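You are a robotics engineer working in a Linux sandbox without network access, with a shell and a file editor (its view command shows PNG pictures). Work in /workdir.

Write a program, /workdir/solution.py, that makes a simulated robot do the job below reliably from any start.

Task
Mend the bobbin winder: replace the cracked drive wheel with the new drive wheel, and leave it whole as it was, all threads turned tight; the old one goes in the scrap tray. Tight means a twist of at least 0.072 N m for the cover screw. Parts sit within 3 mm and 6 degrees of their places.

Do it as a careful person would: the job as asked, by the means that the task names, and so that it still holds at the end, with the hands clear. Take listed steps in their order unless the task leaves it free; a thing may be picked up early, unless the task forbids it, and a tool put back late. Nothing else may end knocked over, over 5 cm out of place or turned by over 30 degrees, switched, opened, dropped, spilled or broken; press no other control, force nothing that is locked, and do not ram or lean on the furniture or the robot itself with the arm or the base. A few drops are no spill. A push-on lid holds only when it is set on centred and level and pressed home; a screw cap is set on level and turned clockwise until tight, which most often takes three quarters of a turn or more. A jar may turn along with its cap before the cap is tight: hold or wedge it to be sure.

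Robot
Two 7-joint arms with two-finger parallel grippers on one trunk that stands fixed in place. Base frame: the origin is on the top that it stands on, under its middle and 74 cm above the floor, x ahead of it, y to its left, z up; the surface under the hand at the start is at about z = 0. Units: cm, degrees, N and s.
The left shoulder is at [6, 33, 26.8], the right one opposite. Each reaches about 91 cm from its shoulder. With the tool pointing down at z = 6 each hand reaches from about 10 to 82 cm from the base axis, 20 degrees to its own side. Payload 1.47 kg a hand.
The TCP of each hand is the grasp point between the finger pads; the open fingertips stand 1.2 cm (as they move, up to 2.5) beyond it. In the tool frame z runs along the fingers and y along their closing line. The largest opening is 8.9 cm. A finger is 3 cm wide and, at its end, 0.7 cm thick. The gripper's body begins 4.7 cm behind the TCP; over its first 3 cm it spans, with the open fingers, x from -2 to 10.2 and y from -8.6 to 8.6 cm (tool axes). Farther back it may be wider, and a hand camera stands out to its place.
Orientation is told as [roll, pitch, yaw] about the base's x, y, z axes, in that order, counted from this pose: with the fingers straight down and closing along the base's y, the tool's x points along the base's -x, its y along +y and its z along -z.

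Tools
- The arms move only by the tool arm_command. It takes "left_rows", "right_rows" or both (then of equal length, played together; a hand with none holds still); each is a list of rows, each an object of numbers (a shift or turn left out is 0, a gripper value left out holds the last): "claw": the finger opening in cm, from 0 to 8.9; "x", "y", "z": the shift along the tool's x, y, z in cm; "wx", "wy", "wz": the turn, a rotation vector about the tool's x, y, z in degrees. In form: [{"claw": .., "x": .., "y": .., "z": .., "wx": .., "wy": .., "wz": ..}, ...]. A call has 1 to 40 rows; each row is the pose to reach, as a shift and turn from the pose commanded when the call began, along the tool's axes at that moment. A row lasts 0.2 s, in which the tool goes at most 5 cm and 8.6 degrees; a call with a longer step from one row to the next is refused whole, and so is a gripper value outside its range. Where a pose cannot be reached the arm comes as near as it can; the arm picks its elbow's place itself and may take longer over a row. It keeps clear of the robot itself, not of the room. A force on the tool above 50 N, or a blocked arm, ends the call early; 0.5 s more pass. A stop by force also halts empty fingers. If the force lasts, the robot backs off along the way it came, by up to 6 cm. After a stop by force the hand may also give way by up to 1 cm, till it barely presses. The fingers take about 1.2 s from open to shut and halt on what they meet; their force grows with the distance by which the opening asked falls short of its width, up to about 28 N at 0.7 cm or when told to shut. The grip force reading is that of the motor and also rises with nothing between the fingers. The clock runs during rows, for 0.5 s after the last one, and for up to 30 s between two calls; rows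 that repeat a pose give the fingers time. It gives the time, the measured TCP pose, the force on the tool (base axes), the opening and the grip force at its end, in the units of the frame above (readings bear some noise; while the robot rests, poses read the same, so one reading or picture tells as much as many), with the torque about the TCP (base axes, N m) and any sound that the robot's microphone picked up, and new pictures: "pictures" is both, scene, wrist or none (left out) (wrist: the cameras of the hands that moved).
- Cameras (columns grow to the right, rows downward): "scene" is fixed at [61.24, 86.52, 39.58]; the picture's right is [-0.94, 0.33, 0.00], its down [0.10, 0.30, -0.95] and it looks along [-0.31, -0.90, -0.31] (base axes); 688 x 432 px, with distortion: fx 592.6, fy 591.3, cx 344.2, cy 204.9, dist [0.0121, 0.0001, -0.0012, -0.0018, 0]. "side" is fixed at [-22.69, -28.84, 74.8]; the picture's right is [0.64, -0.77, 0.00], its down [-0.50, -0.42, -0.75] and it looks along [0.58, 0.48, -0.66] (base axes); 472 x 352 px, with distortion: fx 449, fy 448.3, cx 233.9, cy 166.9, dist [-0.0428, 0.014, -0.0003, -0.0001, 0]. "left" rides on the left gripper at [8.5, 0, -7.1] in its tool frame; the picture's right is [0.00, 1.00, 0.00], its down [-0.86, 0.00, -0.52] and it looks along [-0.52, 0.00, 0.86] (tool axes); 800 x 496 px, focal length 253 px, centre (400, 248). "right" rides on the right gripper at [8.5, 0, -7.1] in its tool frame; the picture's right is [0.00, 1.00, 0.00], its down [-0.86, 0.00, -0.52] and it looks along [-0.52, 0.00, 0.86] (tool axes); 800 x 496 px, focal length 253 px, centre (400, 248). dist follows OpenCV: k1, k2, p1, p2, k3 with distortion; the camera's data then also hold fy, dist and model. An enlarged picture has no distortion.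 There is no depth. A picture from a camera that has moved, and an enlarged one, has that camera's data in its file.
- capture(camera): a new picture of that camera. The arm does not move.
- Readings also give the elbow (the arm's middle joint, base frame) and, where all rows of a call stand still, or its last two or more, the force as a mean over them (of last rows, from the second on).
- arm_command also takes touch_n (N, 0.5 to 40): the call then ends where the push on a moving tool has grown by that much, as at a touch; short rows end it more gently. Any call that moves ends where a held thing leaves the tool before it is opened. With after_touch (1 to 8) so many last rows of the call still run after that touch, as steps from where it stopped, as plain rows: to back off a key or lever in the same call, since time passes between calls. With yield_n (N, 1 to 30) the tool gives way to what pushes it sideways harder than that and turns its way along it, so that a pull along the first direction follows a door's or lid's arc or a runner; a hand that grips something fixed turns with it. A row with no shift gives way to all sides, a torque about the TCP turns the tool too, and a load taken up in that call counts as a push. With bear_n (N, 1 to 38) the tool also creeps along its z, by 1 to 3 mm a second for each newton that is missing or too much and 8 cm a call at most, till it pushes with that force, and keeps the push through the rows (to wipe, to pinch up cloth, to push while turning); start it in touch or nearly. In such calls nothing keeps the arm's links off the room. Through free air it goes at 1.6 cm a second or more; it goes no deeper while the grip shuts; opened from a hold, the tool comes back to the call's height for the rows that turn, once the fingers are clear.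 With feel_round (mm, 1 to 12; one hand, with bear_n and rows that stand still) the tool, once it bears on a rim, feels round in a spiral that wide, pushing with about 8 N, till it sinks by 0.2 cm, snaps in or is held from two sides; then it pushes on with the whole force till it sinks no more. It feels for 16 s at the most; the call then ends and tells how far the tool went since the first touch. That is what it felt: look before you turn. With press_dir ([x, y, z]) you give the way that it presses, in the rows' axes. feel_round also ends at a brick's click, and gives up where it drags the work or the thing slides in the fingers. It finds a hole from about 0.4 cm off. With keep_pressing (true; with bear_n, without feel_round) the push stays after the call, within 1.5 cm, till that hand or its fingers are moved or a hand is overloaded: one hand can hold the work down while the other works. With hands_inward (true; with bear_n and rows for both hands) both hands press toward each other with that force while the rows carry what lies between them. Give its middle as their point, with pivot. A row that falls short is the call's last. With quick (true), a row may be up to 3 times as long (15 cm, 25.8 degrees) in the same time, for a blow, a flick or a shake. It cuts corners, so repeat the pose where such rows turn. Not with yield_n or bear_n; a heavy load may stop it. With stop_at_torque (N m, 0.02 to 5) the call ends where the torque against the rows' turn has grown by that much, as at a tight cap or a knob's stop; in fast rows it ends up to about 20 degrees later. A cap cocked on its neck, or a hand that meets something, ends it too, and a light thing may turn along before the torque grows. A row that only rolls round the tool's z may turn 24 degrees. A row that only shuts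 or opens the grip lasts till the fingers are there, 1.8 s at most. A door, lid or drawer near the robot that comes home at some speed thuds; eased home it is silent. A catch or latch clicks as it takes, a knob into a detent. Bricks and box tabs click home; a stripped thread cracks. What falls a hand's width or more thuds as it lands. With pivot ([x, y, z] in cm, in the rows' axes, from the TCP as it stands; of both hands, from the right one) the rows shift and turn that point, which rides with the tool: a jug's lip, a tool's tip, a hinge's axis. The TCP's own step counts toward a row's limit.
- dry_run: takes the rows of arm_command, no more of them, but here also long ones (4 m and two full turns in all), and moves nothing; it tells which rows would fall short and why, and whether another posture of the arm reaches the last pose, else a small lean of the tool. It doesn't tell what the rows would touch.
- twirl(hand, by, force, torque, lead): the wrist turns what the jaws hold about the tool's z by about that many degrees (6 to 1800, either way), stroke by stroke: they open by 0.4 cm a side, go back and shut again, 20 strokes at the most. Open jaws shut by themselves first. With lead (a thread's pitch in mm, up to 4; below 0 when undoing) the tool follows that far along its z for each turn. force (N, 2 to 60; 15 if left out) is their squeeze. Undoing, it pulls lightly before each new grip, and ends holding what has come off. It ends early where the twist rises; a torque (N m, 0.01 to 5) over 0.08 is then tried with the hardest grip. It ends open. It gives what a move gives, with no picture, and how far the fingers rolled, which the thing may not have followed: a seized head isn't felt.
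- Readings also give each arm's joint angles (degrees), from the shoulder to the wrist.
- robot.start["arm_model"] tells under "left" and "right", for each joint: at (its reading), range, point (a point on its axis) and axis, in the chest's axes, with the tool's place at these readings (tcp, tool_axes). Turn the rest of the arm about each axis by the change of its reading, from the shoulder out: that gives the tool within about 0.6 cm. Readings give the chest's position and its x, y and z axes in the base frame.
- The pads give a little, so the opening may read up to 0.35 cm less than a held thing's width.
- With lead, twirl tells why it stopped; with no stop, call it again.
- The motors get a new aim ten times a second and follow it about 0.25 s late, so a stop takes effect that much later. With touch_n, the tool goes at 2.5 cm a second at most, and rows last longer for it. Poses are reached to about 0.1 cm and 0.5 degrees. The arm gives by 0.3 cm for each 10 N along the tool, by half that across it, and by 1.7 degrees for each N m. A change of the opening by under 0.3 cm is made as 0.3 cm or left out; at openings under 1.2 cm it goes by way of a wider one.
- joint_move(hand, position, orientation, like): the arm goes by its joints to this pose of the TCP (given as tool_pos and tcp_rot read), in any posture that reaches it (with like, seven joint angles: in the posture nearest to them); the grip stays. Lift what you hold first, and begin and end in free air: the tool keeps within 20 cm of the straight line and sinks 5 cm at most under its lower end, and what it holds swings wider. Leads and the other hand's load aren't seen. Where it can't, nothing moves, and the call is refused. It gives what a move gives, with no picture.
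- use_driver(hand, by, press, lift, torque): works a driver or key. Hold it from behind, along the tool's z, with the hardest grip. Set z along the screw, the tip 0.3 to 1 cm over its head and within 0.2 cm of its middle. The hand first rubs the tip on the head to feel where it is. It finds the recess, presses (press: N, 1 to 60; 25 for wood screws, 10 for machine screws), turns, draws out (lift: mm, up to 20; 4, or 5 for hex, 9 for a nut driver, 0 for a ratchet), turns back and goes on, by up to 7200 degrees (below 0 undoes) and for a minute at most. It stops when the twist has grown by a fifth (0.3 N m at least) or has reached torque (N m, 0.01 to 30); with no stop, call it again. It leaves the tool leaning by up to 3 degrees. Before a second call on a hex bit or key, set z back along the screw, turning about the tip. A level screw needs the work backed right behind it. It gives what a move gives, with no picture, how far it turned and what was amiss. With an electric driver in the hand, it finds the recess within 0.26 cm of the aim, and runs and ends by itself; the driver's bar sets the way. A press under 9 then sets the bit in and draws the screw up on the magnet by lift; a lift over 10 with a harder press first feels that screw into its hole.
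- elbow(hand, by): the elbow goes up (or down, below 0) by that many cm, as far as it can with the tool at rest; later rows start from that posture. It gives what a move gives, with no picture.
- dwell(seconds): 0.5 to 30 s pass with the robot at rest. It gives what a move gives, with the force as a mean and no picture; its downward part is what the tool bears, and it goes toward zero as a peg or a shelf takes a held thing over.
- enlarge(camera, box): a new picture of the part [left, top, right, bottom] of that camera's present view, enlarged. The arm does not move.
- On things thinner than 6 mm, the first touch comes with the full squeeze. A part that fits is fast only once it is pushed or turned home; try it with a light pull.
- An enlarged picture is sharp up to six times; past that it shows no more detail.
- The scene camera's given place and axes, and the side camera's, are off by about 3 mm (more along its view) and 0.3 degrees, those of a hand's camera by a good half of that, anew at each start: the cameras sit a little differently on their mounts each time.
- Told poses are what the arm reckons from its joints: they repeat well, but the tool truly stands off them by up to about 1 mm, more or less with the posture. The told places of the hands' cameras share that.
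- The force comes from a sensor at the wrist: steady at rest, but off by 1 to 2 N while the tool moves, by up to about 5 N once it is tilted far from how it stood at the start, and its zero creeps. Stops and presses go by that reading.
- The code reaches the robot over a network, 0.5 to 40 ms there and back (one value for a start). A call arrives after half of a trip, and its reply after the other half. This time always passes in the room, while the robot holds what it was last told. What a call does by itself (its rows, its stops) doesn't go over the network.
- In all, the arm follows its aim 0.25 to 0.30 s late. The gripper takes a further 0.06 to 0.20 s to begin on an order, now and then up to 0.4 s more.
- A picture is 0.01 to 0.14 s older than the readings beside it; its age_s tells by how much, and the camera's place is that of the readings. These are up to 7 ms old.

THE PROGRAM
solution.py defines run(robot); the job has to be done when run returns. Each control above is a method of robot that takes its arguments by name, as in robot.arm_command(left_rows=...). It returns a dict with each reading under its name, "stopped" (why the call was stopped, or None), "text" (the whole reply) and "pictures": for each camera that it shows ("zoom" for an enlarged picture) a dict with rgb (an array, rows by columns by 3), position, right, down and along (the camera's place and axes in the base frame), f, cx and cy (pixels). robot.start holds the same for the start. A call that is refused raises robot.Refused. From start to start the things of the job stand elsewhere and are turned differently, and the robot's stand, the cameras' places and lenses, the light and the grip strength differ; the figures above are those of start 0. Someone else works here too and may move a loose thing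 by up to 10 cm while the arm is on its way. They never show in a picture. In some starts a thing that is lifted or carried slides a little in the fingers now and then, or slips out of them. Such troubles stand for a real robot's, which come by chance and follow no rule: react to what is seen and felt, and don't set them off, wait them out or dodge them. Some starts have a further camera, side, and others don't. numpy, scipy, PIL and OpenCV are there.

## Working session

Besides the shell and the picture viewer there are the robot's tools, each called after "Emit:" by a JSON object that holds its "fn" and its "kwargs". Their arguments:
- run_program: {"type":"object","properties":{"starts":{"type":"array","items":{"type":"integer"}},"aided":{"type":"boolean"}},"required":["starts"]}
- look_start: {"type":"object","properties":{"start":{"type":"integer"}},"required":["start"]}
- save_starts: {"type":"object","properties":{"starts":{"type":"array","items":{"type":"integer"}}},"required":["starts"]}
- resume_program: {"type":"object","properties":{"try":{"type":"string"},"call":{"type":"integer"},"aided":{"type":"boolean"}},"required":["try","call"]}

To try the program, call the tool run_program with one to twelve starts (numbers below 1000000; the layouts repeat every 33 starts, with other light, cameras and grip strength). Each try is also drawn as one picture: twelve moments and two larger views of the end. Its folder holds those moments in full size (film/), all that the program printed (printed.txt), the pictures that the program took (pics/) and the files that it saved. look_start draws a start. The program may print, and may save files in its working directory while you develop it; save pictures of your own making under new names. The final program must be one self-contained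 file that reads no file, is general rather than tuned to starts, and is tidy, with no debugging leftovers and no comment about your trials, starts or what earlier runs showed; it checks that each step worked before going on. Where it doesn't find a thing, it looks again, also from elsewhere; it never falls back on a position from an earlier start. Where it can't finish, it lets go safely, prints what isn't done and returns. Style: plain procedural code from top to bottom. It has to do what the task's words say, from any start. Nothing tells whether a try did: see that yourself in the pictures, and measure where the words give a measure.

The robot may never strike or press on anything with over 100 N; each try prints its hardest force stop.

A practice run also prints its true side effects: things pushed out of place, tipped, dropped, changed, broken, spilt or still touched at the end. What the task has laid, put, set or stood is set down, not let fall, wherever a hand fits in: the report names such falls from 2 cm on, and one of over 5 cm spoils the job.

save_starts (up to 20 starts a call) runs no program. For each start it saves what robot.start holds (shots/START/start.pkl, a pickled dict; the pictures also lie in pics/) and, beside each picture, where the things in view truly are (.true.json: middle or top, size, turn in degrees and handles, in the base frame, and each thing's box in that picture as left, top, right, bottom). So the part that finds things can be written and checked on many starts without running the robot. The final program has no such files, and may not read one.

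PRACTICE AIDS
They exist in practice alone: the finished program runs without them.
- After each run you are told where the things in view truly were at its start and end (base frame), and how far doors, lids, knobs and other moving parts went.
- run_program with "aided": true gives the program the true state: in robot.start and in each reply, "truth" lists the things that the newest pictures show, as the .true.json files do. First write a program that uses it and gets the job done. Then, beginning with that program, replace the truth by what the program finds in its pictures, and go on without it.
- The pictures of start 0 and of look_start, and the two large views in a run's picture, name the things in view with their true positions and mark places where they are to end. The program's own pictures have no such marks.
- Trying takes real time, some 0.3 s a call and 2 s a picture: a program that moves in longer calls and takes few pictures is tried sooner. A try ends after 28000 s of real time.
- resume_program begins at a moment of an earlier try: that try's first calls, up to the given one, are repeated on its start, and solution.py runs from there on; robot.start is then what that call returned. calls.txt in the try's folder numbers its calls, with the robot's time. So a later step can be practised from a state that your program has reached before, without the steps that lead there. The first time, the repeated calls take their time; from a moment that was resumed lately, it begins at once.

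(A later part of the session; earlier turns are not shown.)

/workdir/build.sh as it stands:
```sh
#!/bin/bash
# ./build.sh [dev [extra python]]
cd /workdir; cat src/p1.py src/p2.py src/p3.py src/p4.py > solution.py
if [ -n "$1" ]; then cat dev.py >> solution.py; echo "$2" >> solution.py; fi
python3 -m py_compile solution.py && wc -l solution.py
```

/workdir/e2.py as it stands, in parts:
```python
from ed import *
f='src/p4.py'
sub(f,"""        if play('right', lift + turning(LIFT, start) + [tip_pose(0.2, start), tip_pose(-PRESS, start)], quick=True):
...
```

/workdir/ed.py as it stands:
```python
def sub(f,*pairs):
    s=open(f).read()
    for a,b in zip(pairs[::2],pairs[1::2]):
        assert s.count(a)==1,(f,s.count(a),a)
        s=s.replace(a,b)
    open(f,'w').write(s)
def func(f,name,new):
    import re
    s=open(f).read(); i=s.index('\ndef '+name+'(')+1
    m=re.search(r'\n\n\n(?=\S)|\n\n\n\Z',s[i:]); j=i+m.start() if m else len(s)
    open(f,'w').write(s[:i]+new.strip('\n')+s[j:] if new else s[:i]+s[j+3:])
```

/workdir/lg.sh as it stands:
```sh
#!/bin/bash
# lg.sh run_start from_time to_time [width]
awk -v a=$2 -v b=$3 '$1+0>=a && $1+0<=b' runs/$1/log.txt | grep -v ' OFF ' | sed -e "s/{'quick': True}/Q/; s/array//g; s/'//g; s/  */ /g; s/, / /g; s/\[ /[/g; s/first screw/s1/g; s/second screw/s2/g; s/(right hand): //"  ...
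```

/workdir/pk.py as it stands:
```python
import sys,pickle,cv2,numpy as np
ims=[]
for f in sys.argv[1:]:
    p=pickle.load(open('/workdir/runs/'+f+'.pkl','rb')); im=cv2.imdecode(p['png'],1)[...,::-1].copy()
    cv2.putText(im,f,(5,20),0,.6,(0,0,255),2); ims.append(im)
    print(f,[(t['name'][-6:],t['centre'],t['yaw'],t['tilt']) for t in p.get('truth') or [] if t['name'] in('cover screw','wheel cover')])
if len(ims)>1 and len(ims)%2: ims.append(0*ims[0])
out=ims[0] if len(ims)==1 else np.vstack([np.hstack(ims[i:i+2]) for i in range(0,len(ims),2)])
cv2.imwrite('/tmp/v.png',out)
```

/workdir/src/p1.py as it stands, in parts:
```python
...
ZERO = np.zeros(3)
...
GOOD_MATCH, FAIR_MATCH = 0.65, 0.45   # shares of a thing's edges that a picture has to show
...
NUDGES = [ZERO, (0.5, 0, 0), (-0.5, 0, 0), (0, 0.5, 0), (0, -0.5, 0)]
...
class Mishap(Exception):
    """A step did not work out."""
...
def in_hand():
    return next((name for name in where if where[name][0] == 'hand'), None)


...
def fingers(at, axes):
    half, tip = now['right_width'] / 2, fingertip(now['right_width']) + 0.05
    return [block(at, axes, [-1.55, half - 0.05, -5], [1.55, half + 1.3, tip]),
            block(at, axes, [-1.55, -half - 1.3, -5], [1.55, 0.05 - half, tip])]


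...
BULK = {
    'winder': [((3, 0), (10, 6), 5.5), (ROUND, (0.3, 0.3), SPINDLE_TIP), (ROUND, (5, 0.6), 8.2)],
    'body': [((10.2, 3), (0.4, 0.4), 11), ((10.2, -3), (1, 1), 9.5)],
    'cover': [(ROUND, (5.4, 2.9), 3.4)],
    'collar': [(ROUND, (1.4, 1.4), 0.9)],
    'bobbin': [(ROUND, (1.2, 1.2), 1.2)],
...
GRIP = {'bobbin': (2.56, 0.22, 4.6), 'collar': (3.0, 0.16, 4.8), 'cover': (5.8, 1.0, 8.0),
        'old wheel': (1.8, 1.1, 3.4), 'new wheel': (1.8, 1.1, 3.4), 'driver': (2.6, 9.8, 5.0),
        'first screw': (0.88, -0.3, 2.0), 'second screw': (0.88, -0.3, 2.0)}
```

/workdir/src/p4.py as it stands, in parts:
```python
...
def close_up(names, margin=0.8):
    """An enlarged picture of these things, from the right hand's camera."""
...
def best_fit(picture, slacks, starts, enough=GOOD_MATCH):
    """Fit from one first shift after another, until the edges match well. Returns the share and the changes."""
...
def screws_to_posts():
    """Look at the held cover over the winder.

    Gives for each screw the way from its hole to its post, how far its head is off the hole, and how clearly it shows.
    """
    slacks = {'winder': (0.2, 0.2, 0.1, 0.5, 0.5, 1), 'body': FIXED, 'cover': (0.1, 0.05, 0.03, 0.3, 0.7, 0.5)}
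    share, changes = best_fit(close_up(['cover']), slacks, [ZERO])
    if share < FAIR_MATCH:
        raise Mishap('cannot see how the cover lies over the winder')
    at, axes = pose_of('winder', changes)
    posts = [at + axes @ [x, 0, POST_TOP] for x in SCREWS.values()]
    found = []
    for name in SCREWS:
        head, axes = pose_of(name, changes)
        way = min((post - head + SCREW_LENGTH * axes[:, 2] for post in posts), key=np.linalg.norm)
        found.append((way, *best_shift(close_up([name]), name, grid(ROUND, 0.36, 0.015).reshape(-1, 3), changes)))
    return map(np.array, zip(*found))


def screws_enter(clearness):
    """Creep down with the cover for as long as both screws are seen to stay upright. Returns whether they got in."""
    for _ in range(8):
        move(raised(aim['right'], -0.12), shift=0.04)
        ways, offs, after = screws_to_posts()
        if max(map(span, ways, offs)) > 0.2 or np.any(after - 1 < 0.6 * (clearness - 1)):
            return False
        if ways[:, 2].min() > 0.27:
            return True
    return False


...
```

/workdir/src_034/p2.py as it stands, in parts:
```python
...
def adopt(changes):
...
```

```bash
cd /workdir && python3 - <<'E'
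from ed import *
sub('src/p4.py',"best_fit(close_up(['cover']), slacks, [ZERO])","best_fit(close_up(['cover']), slacks, 0.4 * np.array(NUDGES), 0.9)",
"""    return map(np.array, zip(*found))
""","""    adopt({'winder': changes['winder'] * (1, 1, 0, 0, 0, 1)})
    return map(np.array, zip(*found))
""","> 0.2 or np.any(after - 1 < 0.6 *","> 0.27 or np.any(after - 1 < 0.72 *")
E
./lg.sh 034_start3 95 104 200 | grep "fit 015" | cut -d' ' -f6- | sed 's/driver//g' | sort -t: -k3 -r | head -4; python3 pk.py 034_start3/015_driver 034_start3/017_driver
```

```text
[0.4 0. 0.25] {: 0.5 all: 0.5} ( ([0.52 -0.04 0.27 0.48 1.45 -0. ]))
[0. 0. 1.] {: 0.57 all: 0.57} ( ([0.3  -0.01 0.64 -0.09 -1.02 -0. ]))
[0.4 0. 1. ] {: 0.56 all: 0.56} ( ([-0.08 -0.02 0.89 0.19 -2.77 0. ]))
[0. 0. 0.55] {: 0.54 all: 0.54} ( ([0.42 -0.02 0.59 0.03 2.22 -0. ]))
034_start3/015_driver [(' cover', [29.3, -9.1, 6.9], -47.0, 0), (' screw', [26.3, -5.8, 8.0], -47.0, 0), (' screw', [32.2, -12.3, 8.0], -47.0, 0)]
034_start3/017_driver [(' cover', [29.3, -9.1, 6.9], -47.0, 0), (' screw', [26.3, -5.8, 8.0], -47.0, 0), (' screw', [32.2, -12.3, 8.0], -47.0, 0)]
```

View /tmp/v.png

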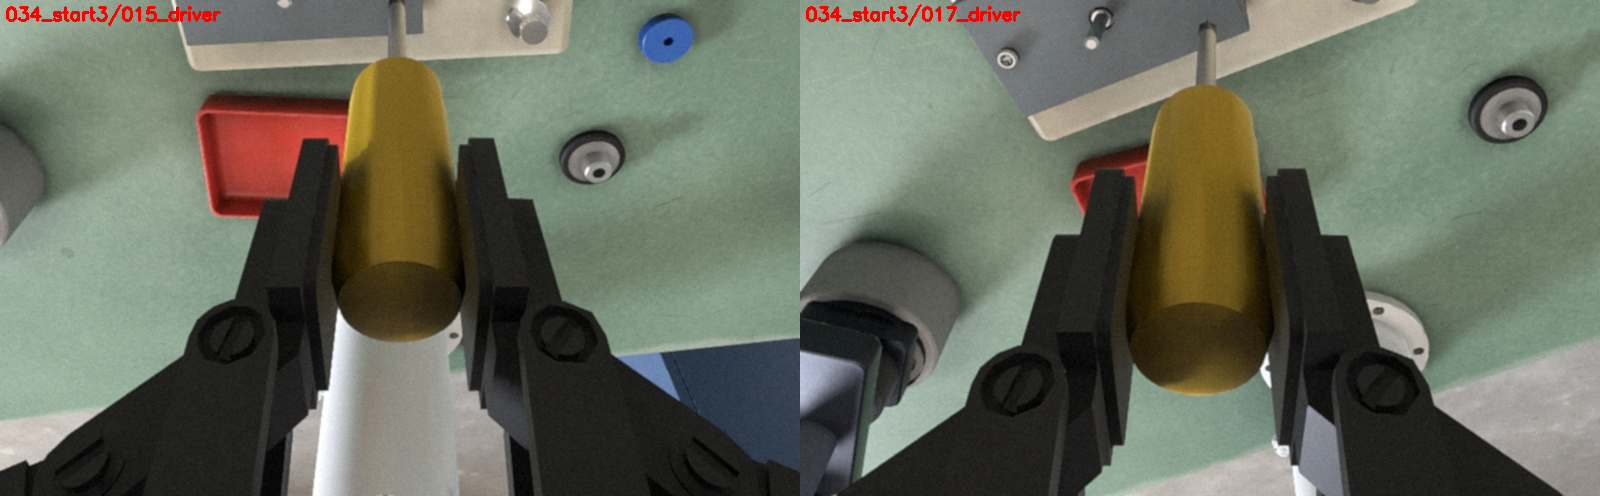

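```bash
cd /workdir && python3 - <<'E'
from ed import *
func('src/p4.py','check_hold','''
def check_hold():
    """Measure how the held thing sits in the fingers."""
    name = in_hand()
    picture, yaw = close_up([name], 2.0 if name == 'driver' else 1.0), 1.5 * (name == 'cover')
    depth = BULK[name][0][2] - GRIP[name][1]
    shifts = [(x, 0, z) for x in (0, 0.4, -0.4) for z in (0, -0.3, 0.3, -0.6, 0.6, 1.0, 1.4, 1.9, 2.5) if z < depth]
    share, changes = best_fit(picture, {name: (0.6, 0.15, 1.5, 0.7, 6, yaw)}, shifts, 0.88)
    if name != 'driver':
        firm = best_fit(picture, {name: (0.2, 0.15, 0.03, 0.7, 1.5, yaw)}, [ZERO])
        share, changes = firm if firm[0] > share - 0.06 else (share, changes)
    if share < (GOOD_MATCH if name == 'driver' else FAIR_MATCH):
        raise Mishap(f'cannot see how the {name} sits in the fingers')
    adopt(changes)
''')
E
for r in runs/0[234]*; do grep -B3 "MISHAP.*slipped" $r/log.txt 2>/dev/null | grep -v " OFF \|^--\| fit \|measured" | sed -E "s/^/${r#runs/} /; s/array//g; s/'//g; s/  */ /g; s/, / /g; s/ F \[.*\] T [^ ]*//; s/<run_path>.Mishap: //; s/\{quick: True\}/Q/" | cut -c1-170; done
```

```text
032_start10 323.7 #245 r 1 [36.21 -37.28 3.59] [0.0 -0.1 179.9] w 1.77 el 56 J7 10 
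032_start10 325.2 #246 r 5 {touch_n: 9} [36.24 -37.31 5.8] [0.0 -0.1 179.9] w 1.77 el 55 J7 14 (held ([ 36.24 -37.27 2.23])) 
032_start10 326.7 #250 MISHAP the new wheel slipped out of the fingers
032_start10 369.0 #300 r 1 [29.21 -46.38 3.17] [0.0 0.0 160.7] w 5.79 el 54 J7 24 
032_start10 370.5 #301 r 5 {touch_n: 9} [29.21 -46.39 5.35] [0.0 0.1 160.8] w 5.79 el 52 J7 24 (held ([ 29.16 -46.42 2.19])) 
032_start10 373.3 #304 MISHAP the cover slipped out of the fingers
032_start13 269.0 #173 r 1 [21.77 -12.88 8.61] [-0.1 0.1 -82.6] w 5.8 el 55 J7 -56 
032_start13 272.3 #174 r 14 {touch_n: 9} [21.78 -12.9 15.34] [-0.1 0.1 -82.6] w 5.8 el 52 J7 -56 (held ([ 21.74 -12.92 12.19])) 
032_start13 274.9 #177 MISHAP the cover slipped out of the fingers
032_start2 100.4 #93 r 1 [49.31 -31.52 12.76] [-0.1 -1.0 -138.0] w 2.6 el 56 J7 -42 
032_start2 102.9 #94 r 10 {touch_n: 9} [49.32 -31.49 17.46] [-0.1 -1.0 -138.0] w 2.6 el 56 J7 -36 (held ([ 49.17 -31.66 5.18])) 
032_start2 105.3 #97 MISHAP the driver slipped out of the fingers
034_start16 493.7 #377 r 1 [29.01 -46.91 3.13] [0.1 0.0 159.7] w 5.8 el 56 J7 -2 
034_start16 495.3 #378 r 5 {touch_n: 9} [29.01 -46.9 5.33] [0.1 0.0 159.7] w 5.8 el 56 J7 0 (held ([ 29.05 -46.87 2.2 ])) 
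034_start16 497.2 #381 MISHAP the cover slipped out of the fingers
034_start6 313.3 #220 r 1 [36.34 -39.62 3.56] [-0.2 0.0 160.0] w 1.72 el 56 J7 9 
034_start6 314.9 #221 r 5 {touch_n: 9} [36.34 -39.6 5.77] [-0.2 0.0 160.0] w 1.72 el 57 J7 10 (held ([ 36.32 -39.58 2.22])) 
034_start6 316.4 #224 MISHAP the new wheel slipped out of the fingers
034_start6 351.9 #271 r 1 [51.37 -43.34 3.02] [0.0 -0.1 160.2] w 5.8 el 53 J7 5 
034_start6 353.4 #272 r 5 {touch_n: 9} [51.36 -43.34 5.29] [0.0 -0.1 160.2] w 5.8 el 54 J7 5 (held ([ 51.39 -43.34 2.25])) 
034_start6 355.6 #275 MISHAP the cover slipped out of the fingers
```

View /workdir/runs/034_start6/film.png

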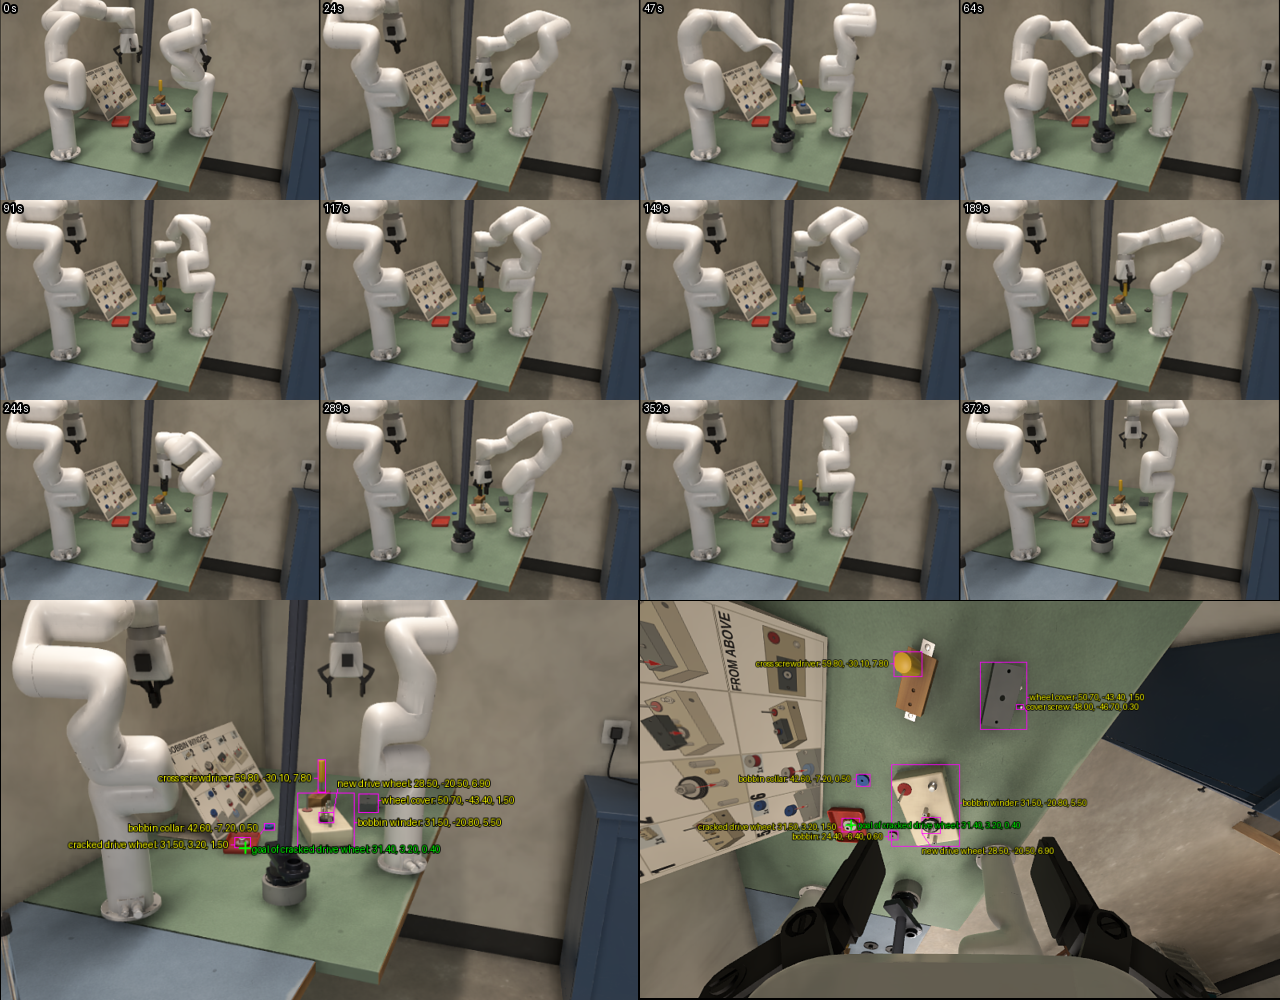

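```bash
cd /workdir && ./build.sh dev "TRIES=4"
```

```text
1530 solution.py
```

Emit:
{"fn": "run_program", "kwargs": {"starts": [16,18,20,21,22,23,27,30], "aided": true}}

```text
start 16: the program ran to its end; ended at 717 s after 537 calls; force stops 1, the hardest at 59 N; side effects: none; picture: runs/044_start16/film.png
truly, at the start (base frame, cm): bobbin winder middle [20.0, -18.9, 5.5], turned -92.0 degrees; new drive wheel middle [35.0, -32.3, 1.1], turned 44.0 degrees; wheel cover middle [20.1, -15.9, 6.9], turned -92.0 degrees; bobbin middle [20.1, -15.9, 10.0], turned -92.0 degrees; cover screw middle [20.3, -11.5, 8.0], turned -92.0 degrees; cover screw middle [19.9, -20.3, 8.0], turned -92.0 degrees; bobbin collar middle [20.1, -15.9, 9.0], turned -92.0 degrees; scrap top [26.7, 8.9, 0.4], turned -70.0 degrees; leaflet middle [54.6, -9.0, 13.3], turned -42.0 degrees; cross screwdriver middle [50.2, -32.8, 7.8], turned -51.0 degrees; scrap tray middle [26.7, 8.9, 1.1], turned -70.0 degrees
truly, at the end (base frame, cm): bobbin winder middle [20.1, -19.0, 5.5], turned -93.0 degrees; new drive wheel middle [20.2, -16.0, 6.9], turned 107.0 degrees; wheel cover middle [20.3, -15.9, 6.9], turned -93.0 degrees; bobbin middle [20.3, -16.0, 10.0], turned -87.0 degrees; cover screw middle [20.4, -11.6, 8.0], turned -17.0 degrees; cover screw middle [20.0, -20.4, 8.0], turned -68.0 degrees; bobbin collar middle [20.2, -16.0, 9.0], turned 67.0 degrees; cracked drive wheel middle [26.8, 8.8, 1.5], turned -97.0 degrees; scrap top [26.7, 8.9, 0.4], turned -70.0 degrees; scrap tray middle [26.7, 8.9, 1.1], turned -70.0 degrees; cross screwdriver middle [49.9, -32.8, 7.8], turned 7.0 degrees; leaflet middle [54.6, -9.0, 13.3], turned -42.0 degrees
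Trying again: the first screw does not turn with the fingers.
  t 437.2 step 10
The bobbin winder is mended.
t 716.5 cpu 24

start 18: the program ran to its end; ended at 625 s after 516 calls; force stops 0; side effects: none; picture: runs/044_start18/film.png
truly, at the start (base frame, cm): bobbin winder middle [27.3, -23.9, 5.5], turned -105.0 degrees; new drive wheel middle [9.7, -16.5, 1.1], turned -28.0 degrees; wheel cover middle [28.1, -21.0, 6.9], turned -105.0 degrees; bobbin middle [28.1, -21.0, 10.0], turned -105.0 degrees; cover screw middle [29.3, -16.8, 8.0], turned -105.0 degrees; cover screw middle [26.9, -25.3, 8.0], turned -105.0 degrees; bobbin collar middle [28.1, -21.0, 9.0], turned -105.0 degrees; scrap top [20.9, -2.6, 0.4], turned 34.0 degrees; cross screwdriver middle [24.0, -46.9, 7.8], turned -89.0 degrees; leaflet middle [49.9, -17.9, 13.3], turned -90.0 degrees; scrap tray middle [20.9, -2.6, 1.1], turned 34.0 degrees
truly, at the end (base frame, cm): bobbin winder middle [27.3, -23.9, 5.5], turned -105.0 degrees; new drive wheel middle [28.0, -21.1, 6.9], turned -59.0 degrees; wheel cover middle [28.0, -21.1, 6.9], turned -106.0 degrees; bobbin middle [28.1, -21.0, 10.0], turned -91.0 degrees; cover screw middle [29.2, -16.8, 8.0], turned -49.0 degrees; cover screw middle [26.9, -25.3, 8.0], turned -44.0 degrees; bobbin collar middle [28.1, -21.0, 9.0], turned -1.0 degrees; cracked drive wheel middle [21.0, -2.7, 1.5], turned -97.0 degrees; scrap top [20.9, -2.6, 0.4], turned 35.0 degrees; leaflet middle [49.9, -17.9, 13.3], turned -90.0 degrees; cross screwdriver middle [24.1, -46.8, 7.8], turned -33.0 degrees; scrap tray middle [20.9, -2.6, 1.1], turned 35.0 degrees
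The bobbin winder is mended.
t 624.8 cpu 23

start 20: the program ran to its end; ended at 263 s after 200 calls; force stops 0; side effects: none; picture: runs/044_start20/film.png
truly, at the start (base frame, cm): bobbin winder middle [14.0, 6.9, 5.5], turned -82.0 degrees; new drive wheel middle [18.9, -16.9, 1.1], turned 166.0 degrees; wheel cover middle [13.6, 9.9, 6.9], turned -82.0 degrees; bobbin middle [13.6, 9.9, 10.0], turned -82.0 degrees; cover screw middle [13.0, 14.2, 8.0], turned -82.0 degrees; bobbin collar middle [13.6, 9.9, 9.0], turned -82.0 degrees; scrap top [29.3, 24.6, 0.4], turned -82.0 degrees; leaflet middle [55.3, -1.8, 13.3], turned -74.0 degrees; cross screwdriver middle [38.2, -24.0, 7.8], turned -85.0 degrees; scrap tray middle [29.3, 24.6, 1.1], turned -82.0 degrees
truly, at the end (base frame, cm): bobbin winder middle [14.1, 6.7, 5.5], turned -84.0 degrees; new drive wheel middle [18.9, -16.9, 1.1], turned 166.0 degrees; wheel cover middle [13.6, 9.8, 7.0], turned -84.0 degrees; bobbin middle [28.7, 9.9, 0.6], turned -103.0 degrees; cover screw middle [13.2, 14.0, 8.5], turned 35.0 degrees; cover screw middle [14.2, 5.3, 8.5], turned 31.0 degrees; bobbin collar middle [30.8, -1.5, 0.5], turned 97.0 degrees; scrap top [29.3, 24.6, 0.4], turned -82.0 degrees; scrap tray middle [29.3, 24.6, 1.1], turned -82.0 degrees
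Trying again: the hand cannot get at the winder.
  t 247.8 step 6
Trying again: the hand cannot get at the winder.
  t 252.1 step 6
Trying again: the hand cannot get at the winder.
  t 256.0 step 6
Stopped: the hand cannot get at the winder. Not done: take the cover off; lay the cracked wheel in the scrap tray; fit the new wheel; put the cover on; run the first screw in; run the second screw in; tighten the first screw; tighten the second screw; put the screwdriver back; put the collar on; press the collar home; put the bobbin on.
t 263.4 cpu 13

start 21: the program ran to its end; ended at 426 s after 533 calls; force stops 0; side effects: none; picture: runs/044_start21/film.png
truly, at the start (base frame, cm): bobbin winder middle [25.3, -22.8, 5.5], turned -128.0 degrees; new drive wheel middle [13.9, -39.6, 1.1], turned 129.0 degrees; wheel cover middle [27.1, -20.4, 6.9], turned -128.0 degrees; bobbin middle [27.1, -20.4, 10.0], turned -128.0 degrees; cover screw middle [29.8, -16.9, 8.0], turned -128.0 degrees; bobbin collar middle [27.1, -20.4, 9.0], turned -128.0 degrees; scrap top [20.7, 0.0, 0.4], turned -59.0 degrees; leaflet middle [50.2, -20.4, 13.3], turned -99.0 degrees; cross screwdriver middle [24.1, -46.7, 7.8], turned -91.0 degrees; scrap tray middle [20.7, 0.0, 1.1], turned -59.0 degrees
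truly, at the end (base frame, cm): bobbin winder middle [25.3, -22.8, 5.5], turned -128.0 degrees; new drive wheel middle [13.9, -39.6, 1.1], turned 129.0 degrees; wheel cover middle [39.1, -55.3, 1.5], turned 159.0 degrees; bobbin middle [34.1, -7.4, 0.6], turned -107.0 degrees; cover screw middle [43.3, -56.8, 2.5], turned -79.0 degrees; cover screw middle [34.9, -53.8, 2.5], turned -79.0 degrees; bobbin collar middle [35.1, 3.6, 0.5], turned 22.0 degrees; cracked drive wheel middle [20.7, 0.0, 1.5], turned -97.0 degrees; scrap top [20.7, 0.0, 0.4], turned -59.0 degrees; scrap tray middle [20.7, 0.0, 1.1], turned -59.0 degrees; leaflet middle [50.2, -20.4, 13.3], turned -99.0 degrees
Trying again: the hand cannot get at the new wheel.
  t 301.9 step 8
Trying again: the hand cannot get at the new wheel.
  t 338.6 step 8
Trying again: the hand cannot get at the new wheel.
  t 368.5 step 8
Stopped: the hand cannot get at the new wheel. Not done: fit the new wheel; put the cover on; run the first screw in; run the second screw in; tighten the first screw; tighten the second screw; put the screwdriver back; put the collar on; press the collar home; put the bobbin on.
t 426.4 cpu 118

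start 22: the program ran to its end; ended at 758 s after 571 calls; force stops 0; side effects: none; picture: runs/044_start22/film.png
truly, at the start (base frame, cm): bobbin winder middle [20.1, -17.4, 5.5], turned -63.0 degrees; wheel cover middle [18.7, -14.7, 6.9], turned -63.0 degrees; bobbin middle [18.7, -14.7, 10.0], turned -63.0 degrees; bobbin collar middle [18.7, -14.7, 9.0], turned -63.0 degrees; scrap top [18.8, 3.2, 0.4], turned -63.0 degrees; leaflet middle [47.0, -10.6, 13.3], turned -103.0 degrees; cross screwdriver middle [27.5, -44.7, 7.8], turned -84.0 degrees; scrap tray middle [18.8, 3.2, 1.1], turned -63.0 degrees
truly, at the end (base frame, cm): bobbin winder middle [20.0, -17.5, 5.5], turned -63.0 degrees; new drive wheel middle [18.6, -14.8, 6.9], turned -63.0 degrees; wheel cover middle [18.7, -14.7, 6.9], turned -63.0 degrees; bobbin middle [18.7, -14.8, 10.0], turned -50.0 degrees; cover screw middle [16.7, -10.9, 8.0], turned 26.0 degrees; cover screw middle [20.6, -18.7, 8.0], turned -21.0 degrees; bobbin collar middle [18.6, -14.8, 9.0], turned 75.0 degrees; cracked drive wheel middle [18.8, 3.3, 1.5], turned -75.0 degrees; scrap top [18.8, 3.2, 0.4], turned -63.0 degrees; scrap tray middle [18.8, 3.2, 1.1], turned -63.0 degrees; leaflet middle [47.0, -10.6, 13.3], turned -103.0 degrees; cross screwdriver middle [27.5, -44.8, 7.8], turned -32.0 degrees
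Trying again: the first screw does not turn with the fingers.
  t 473.1 step 10
The bobbin winder is mended.
t 757.8 cpu 39

start 23: the program ran to its end; ended at 675 s after 545 calls; force stops 1, the hardest at 50 N; side effects: none; picture: runs/044_start23/film.png
truly, at the start (base frame, cm): bobbin winder middle [32.5, -20.4, 5.5], turned -15.0 degrees; new drive wheel middle [30.4, -39.7, 1.1], turned 95.0 degrees; wheel cover middle [29.6, -19.6, 6.9], turned -15.0 degrees; bobbin middle [29.6, -19.6, 10.0], turned -15.0 degrees; cover screw middle [25.3, -18.5, 8.0], turned -15.0 degrees; cover screw middle [33.8, -20.7, 8.0], turned -15.0 degrees; bobbin collar middle [29.6, -19.6, 9.0], turned -15.0 degrees; scrap top [15.1, -3.6, 0.4], turned -82.0 degrees; cross screwdriver middle [51.9, -35.7, 7.8], turned -46.0 degrees; leaflet middle [50.1, 0.1, 13.3], turned -50.0 degrees; scrap tray middle [15.1, -3.6, 1.1], turned -82.0 degrees
truly, at the end (base frame, cm): bobbin winder middle [32.1, -20.3, 5.5], turned -14.0 degrees; new drive wheel middle [29.2, -19.6, 6.9], turned 119.0 degrees; wheel cover middle [29.1, -19.5, 6.9], turned 166.0 degrees; bobbin middle [29.2, -19.6, 10.0], turned -9.0 degrees; cover screw middle [33.5, -20.6, 8.0], turned 169.0 degrees; cover screw middle [24.9, -18.5, 8.0], turned 179.0 degrees; bobbin collar middle [29.2, -19.6, 9.0], turned 46.0 degrees; cracked drive wheel middle [15.1, -3.7, 1.5], turned 35.0 degrees; scrap top [15.1, -3.6, 0.4], turned -82.0 degrees; cross screwdriver middle [51.7, -36.0, 7.8], turned -12.0 degrees; scrap tray middle [15.1, -3.6, 1.1], turned -82.0 degrees; leaflet middle [50.1, 0.1, 13.3], turned -50.0 degrees
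Trying again: cannot see how the cover lies over the winder.
  t 345.0 step 9
The bobbin winder is mended.
t 675.1 cpu 26

start 27: the program ran to its end; ended at 605 s after 486 calls; force stops 0; side effects: none; picture: runs/044_start27/film.png
truly, at the start (base frame, cm): bobbin winder middle [33.6, -5.0, 5.5], turned -44.0 degrees; new drive wheel middle [13.3, -15.9, 1.1], turned -30.0 degrees; wheel cover middle [31.4, -2.9, 6.9], turned -44.0 degrees; bobbin middle [31.4, -2.9, 10.0], turned -44.0 degrees; cover screw middle [28.3, 0.2, 8.0], turned -44.0 degrees; cover screw middle [34.6, -5.9, 8.0], turned -44.0 degrees; bobbin collar middle [31.4, -2.8, 9.0], turned -44.0 degrees; scrap top [13.7, 10.1, 0.4], turned -16.0 degrees; cross screwdriver middle [51.6, -27.5, 7.8], turned -45.0 degrees; leaflet middle [56.3, 4.5, 13.3], turned -41.0 degrees; scrap tray middle [13.7, 10.1, 1.1], turned -16.0 degrees
truly, at the end (base frame, cm): bobbin winder middle [33.6, -5.0, 5.5], turned -44.0 degrees; new drive wheel middle [31.4, -2.9, 6.9], turned -79.0 degrees; wheel cover middle [31.4, -2.8, 6.9], turned -44.0 degrees; bobbin middle [31.5, -23.7, 0.6], turned -64.0 degrees; cover screw middle [28.3, 0.2, 8.0], turned 22.0 degrees; cover screw middle [34.6, -6.0, 8.0], turned 57.0 degrees; bobbin collar middle [24.4, -9.8, 0.5], turned -136.0 degrees; cracked drive wheel middle [13.9, 9.9, 1.5], turned -76.0 degrees; scrap top [13.7, 10.1, 0.4], turned -16.0 degrees; leaflet middle [56.3, 4.5, 13.3], turned -41.0 degrees; cross screwdriver middle [51.4, -27.4, 7.8], turned 1.0 degrees
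Trying again: the collar slipped out of the fingers.
  t 589.5 step 15
Trying again: the hand cannot get at the collar.
  t 593.4 step 15
Trying again: the hand cannot get at the collar.
  t 597.4 step 15
Stopped: the hand cannot get at the collar. Not done: put the collar on; press the collar home; put the bobbin on.
t 605.1 cpu 22

start 30: the program ran to its end; ended at 31 s after 28 calls; force stops 0; side effects: none; picture: runs/044_start30/film.png
truly, at the start (base frame, cm): bobbin winder middle [18.7, -0.3, 5.5], turned -48.0 degrees; new drive wheel middle [2.3, -14.5, 1.1], turned -156.0 degrees; wheel cover middle [16.7, 1.9, 6.9], turned -48.0 degrees; bobbin middle [16.7, 1.9, 10.0], turned -48.0 degrees; bobbin collar middle [16.7, 1.9, 9.0], turned -48.0 degrees; scrap top [26.2, 25.3, 0.4], turned -79.0 degrees; cross screwdriver middle [31.4, -19.7, 7.8], turned -85.0 degrees; leaflet middle [49.9, 12.7, 13.3], turned -100.0 degrees; scrap tray middle [26.2, 25.3, 1.1], turned -79.0 degrees
truly, at the end (base frame, cm): bobbin winder middle [18.7, -0.3, 5.5], turned -48.0 degrees; new drive wheel middle [2.3, -14.5, 1.1], turned -156.0 degrees; wheel cover middle [16.7, 1.9, 6.9], turned -48.0 degrees; bobbin middle [16.7, 1.9, 10.0], turned -48.0 degrees; bobbin collar middle [16.7, 1.9, 9.0], turned -48.0 degrees; scrap top [26.2, 25.3, 0.4], turned -79.0 degrees; leaflet middle [49.9, 12.7, 13.3], turned -100.0 degrees; scrap tray middle [26.2, 25.3, 1.1], turned -79.0 degrees
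Trying again: the left hand cannot get there.
  t 7.1 step 0
Trying again: the left hand cannot get there.
  t 17.3 step 0
Trying again: the left hand cannot get there.
  t 22.4 step 0
Stopped: the left hand cannot get there. Not done: find the things; measure the winder; take the bobbin off; pull the collar off; undo the first screw; undo the second screw; take the cover off; lay the cracked wheel in the scrap tray; fit the new wheel; put the cover on; run the first screw in; run the second screw in; tighten the first screw; tighten the second screw; put the screwdriver back; put the collar on; press the collar home; put the bobbin on.
t 31.2 cpu 5
```

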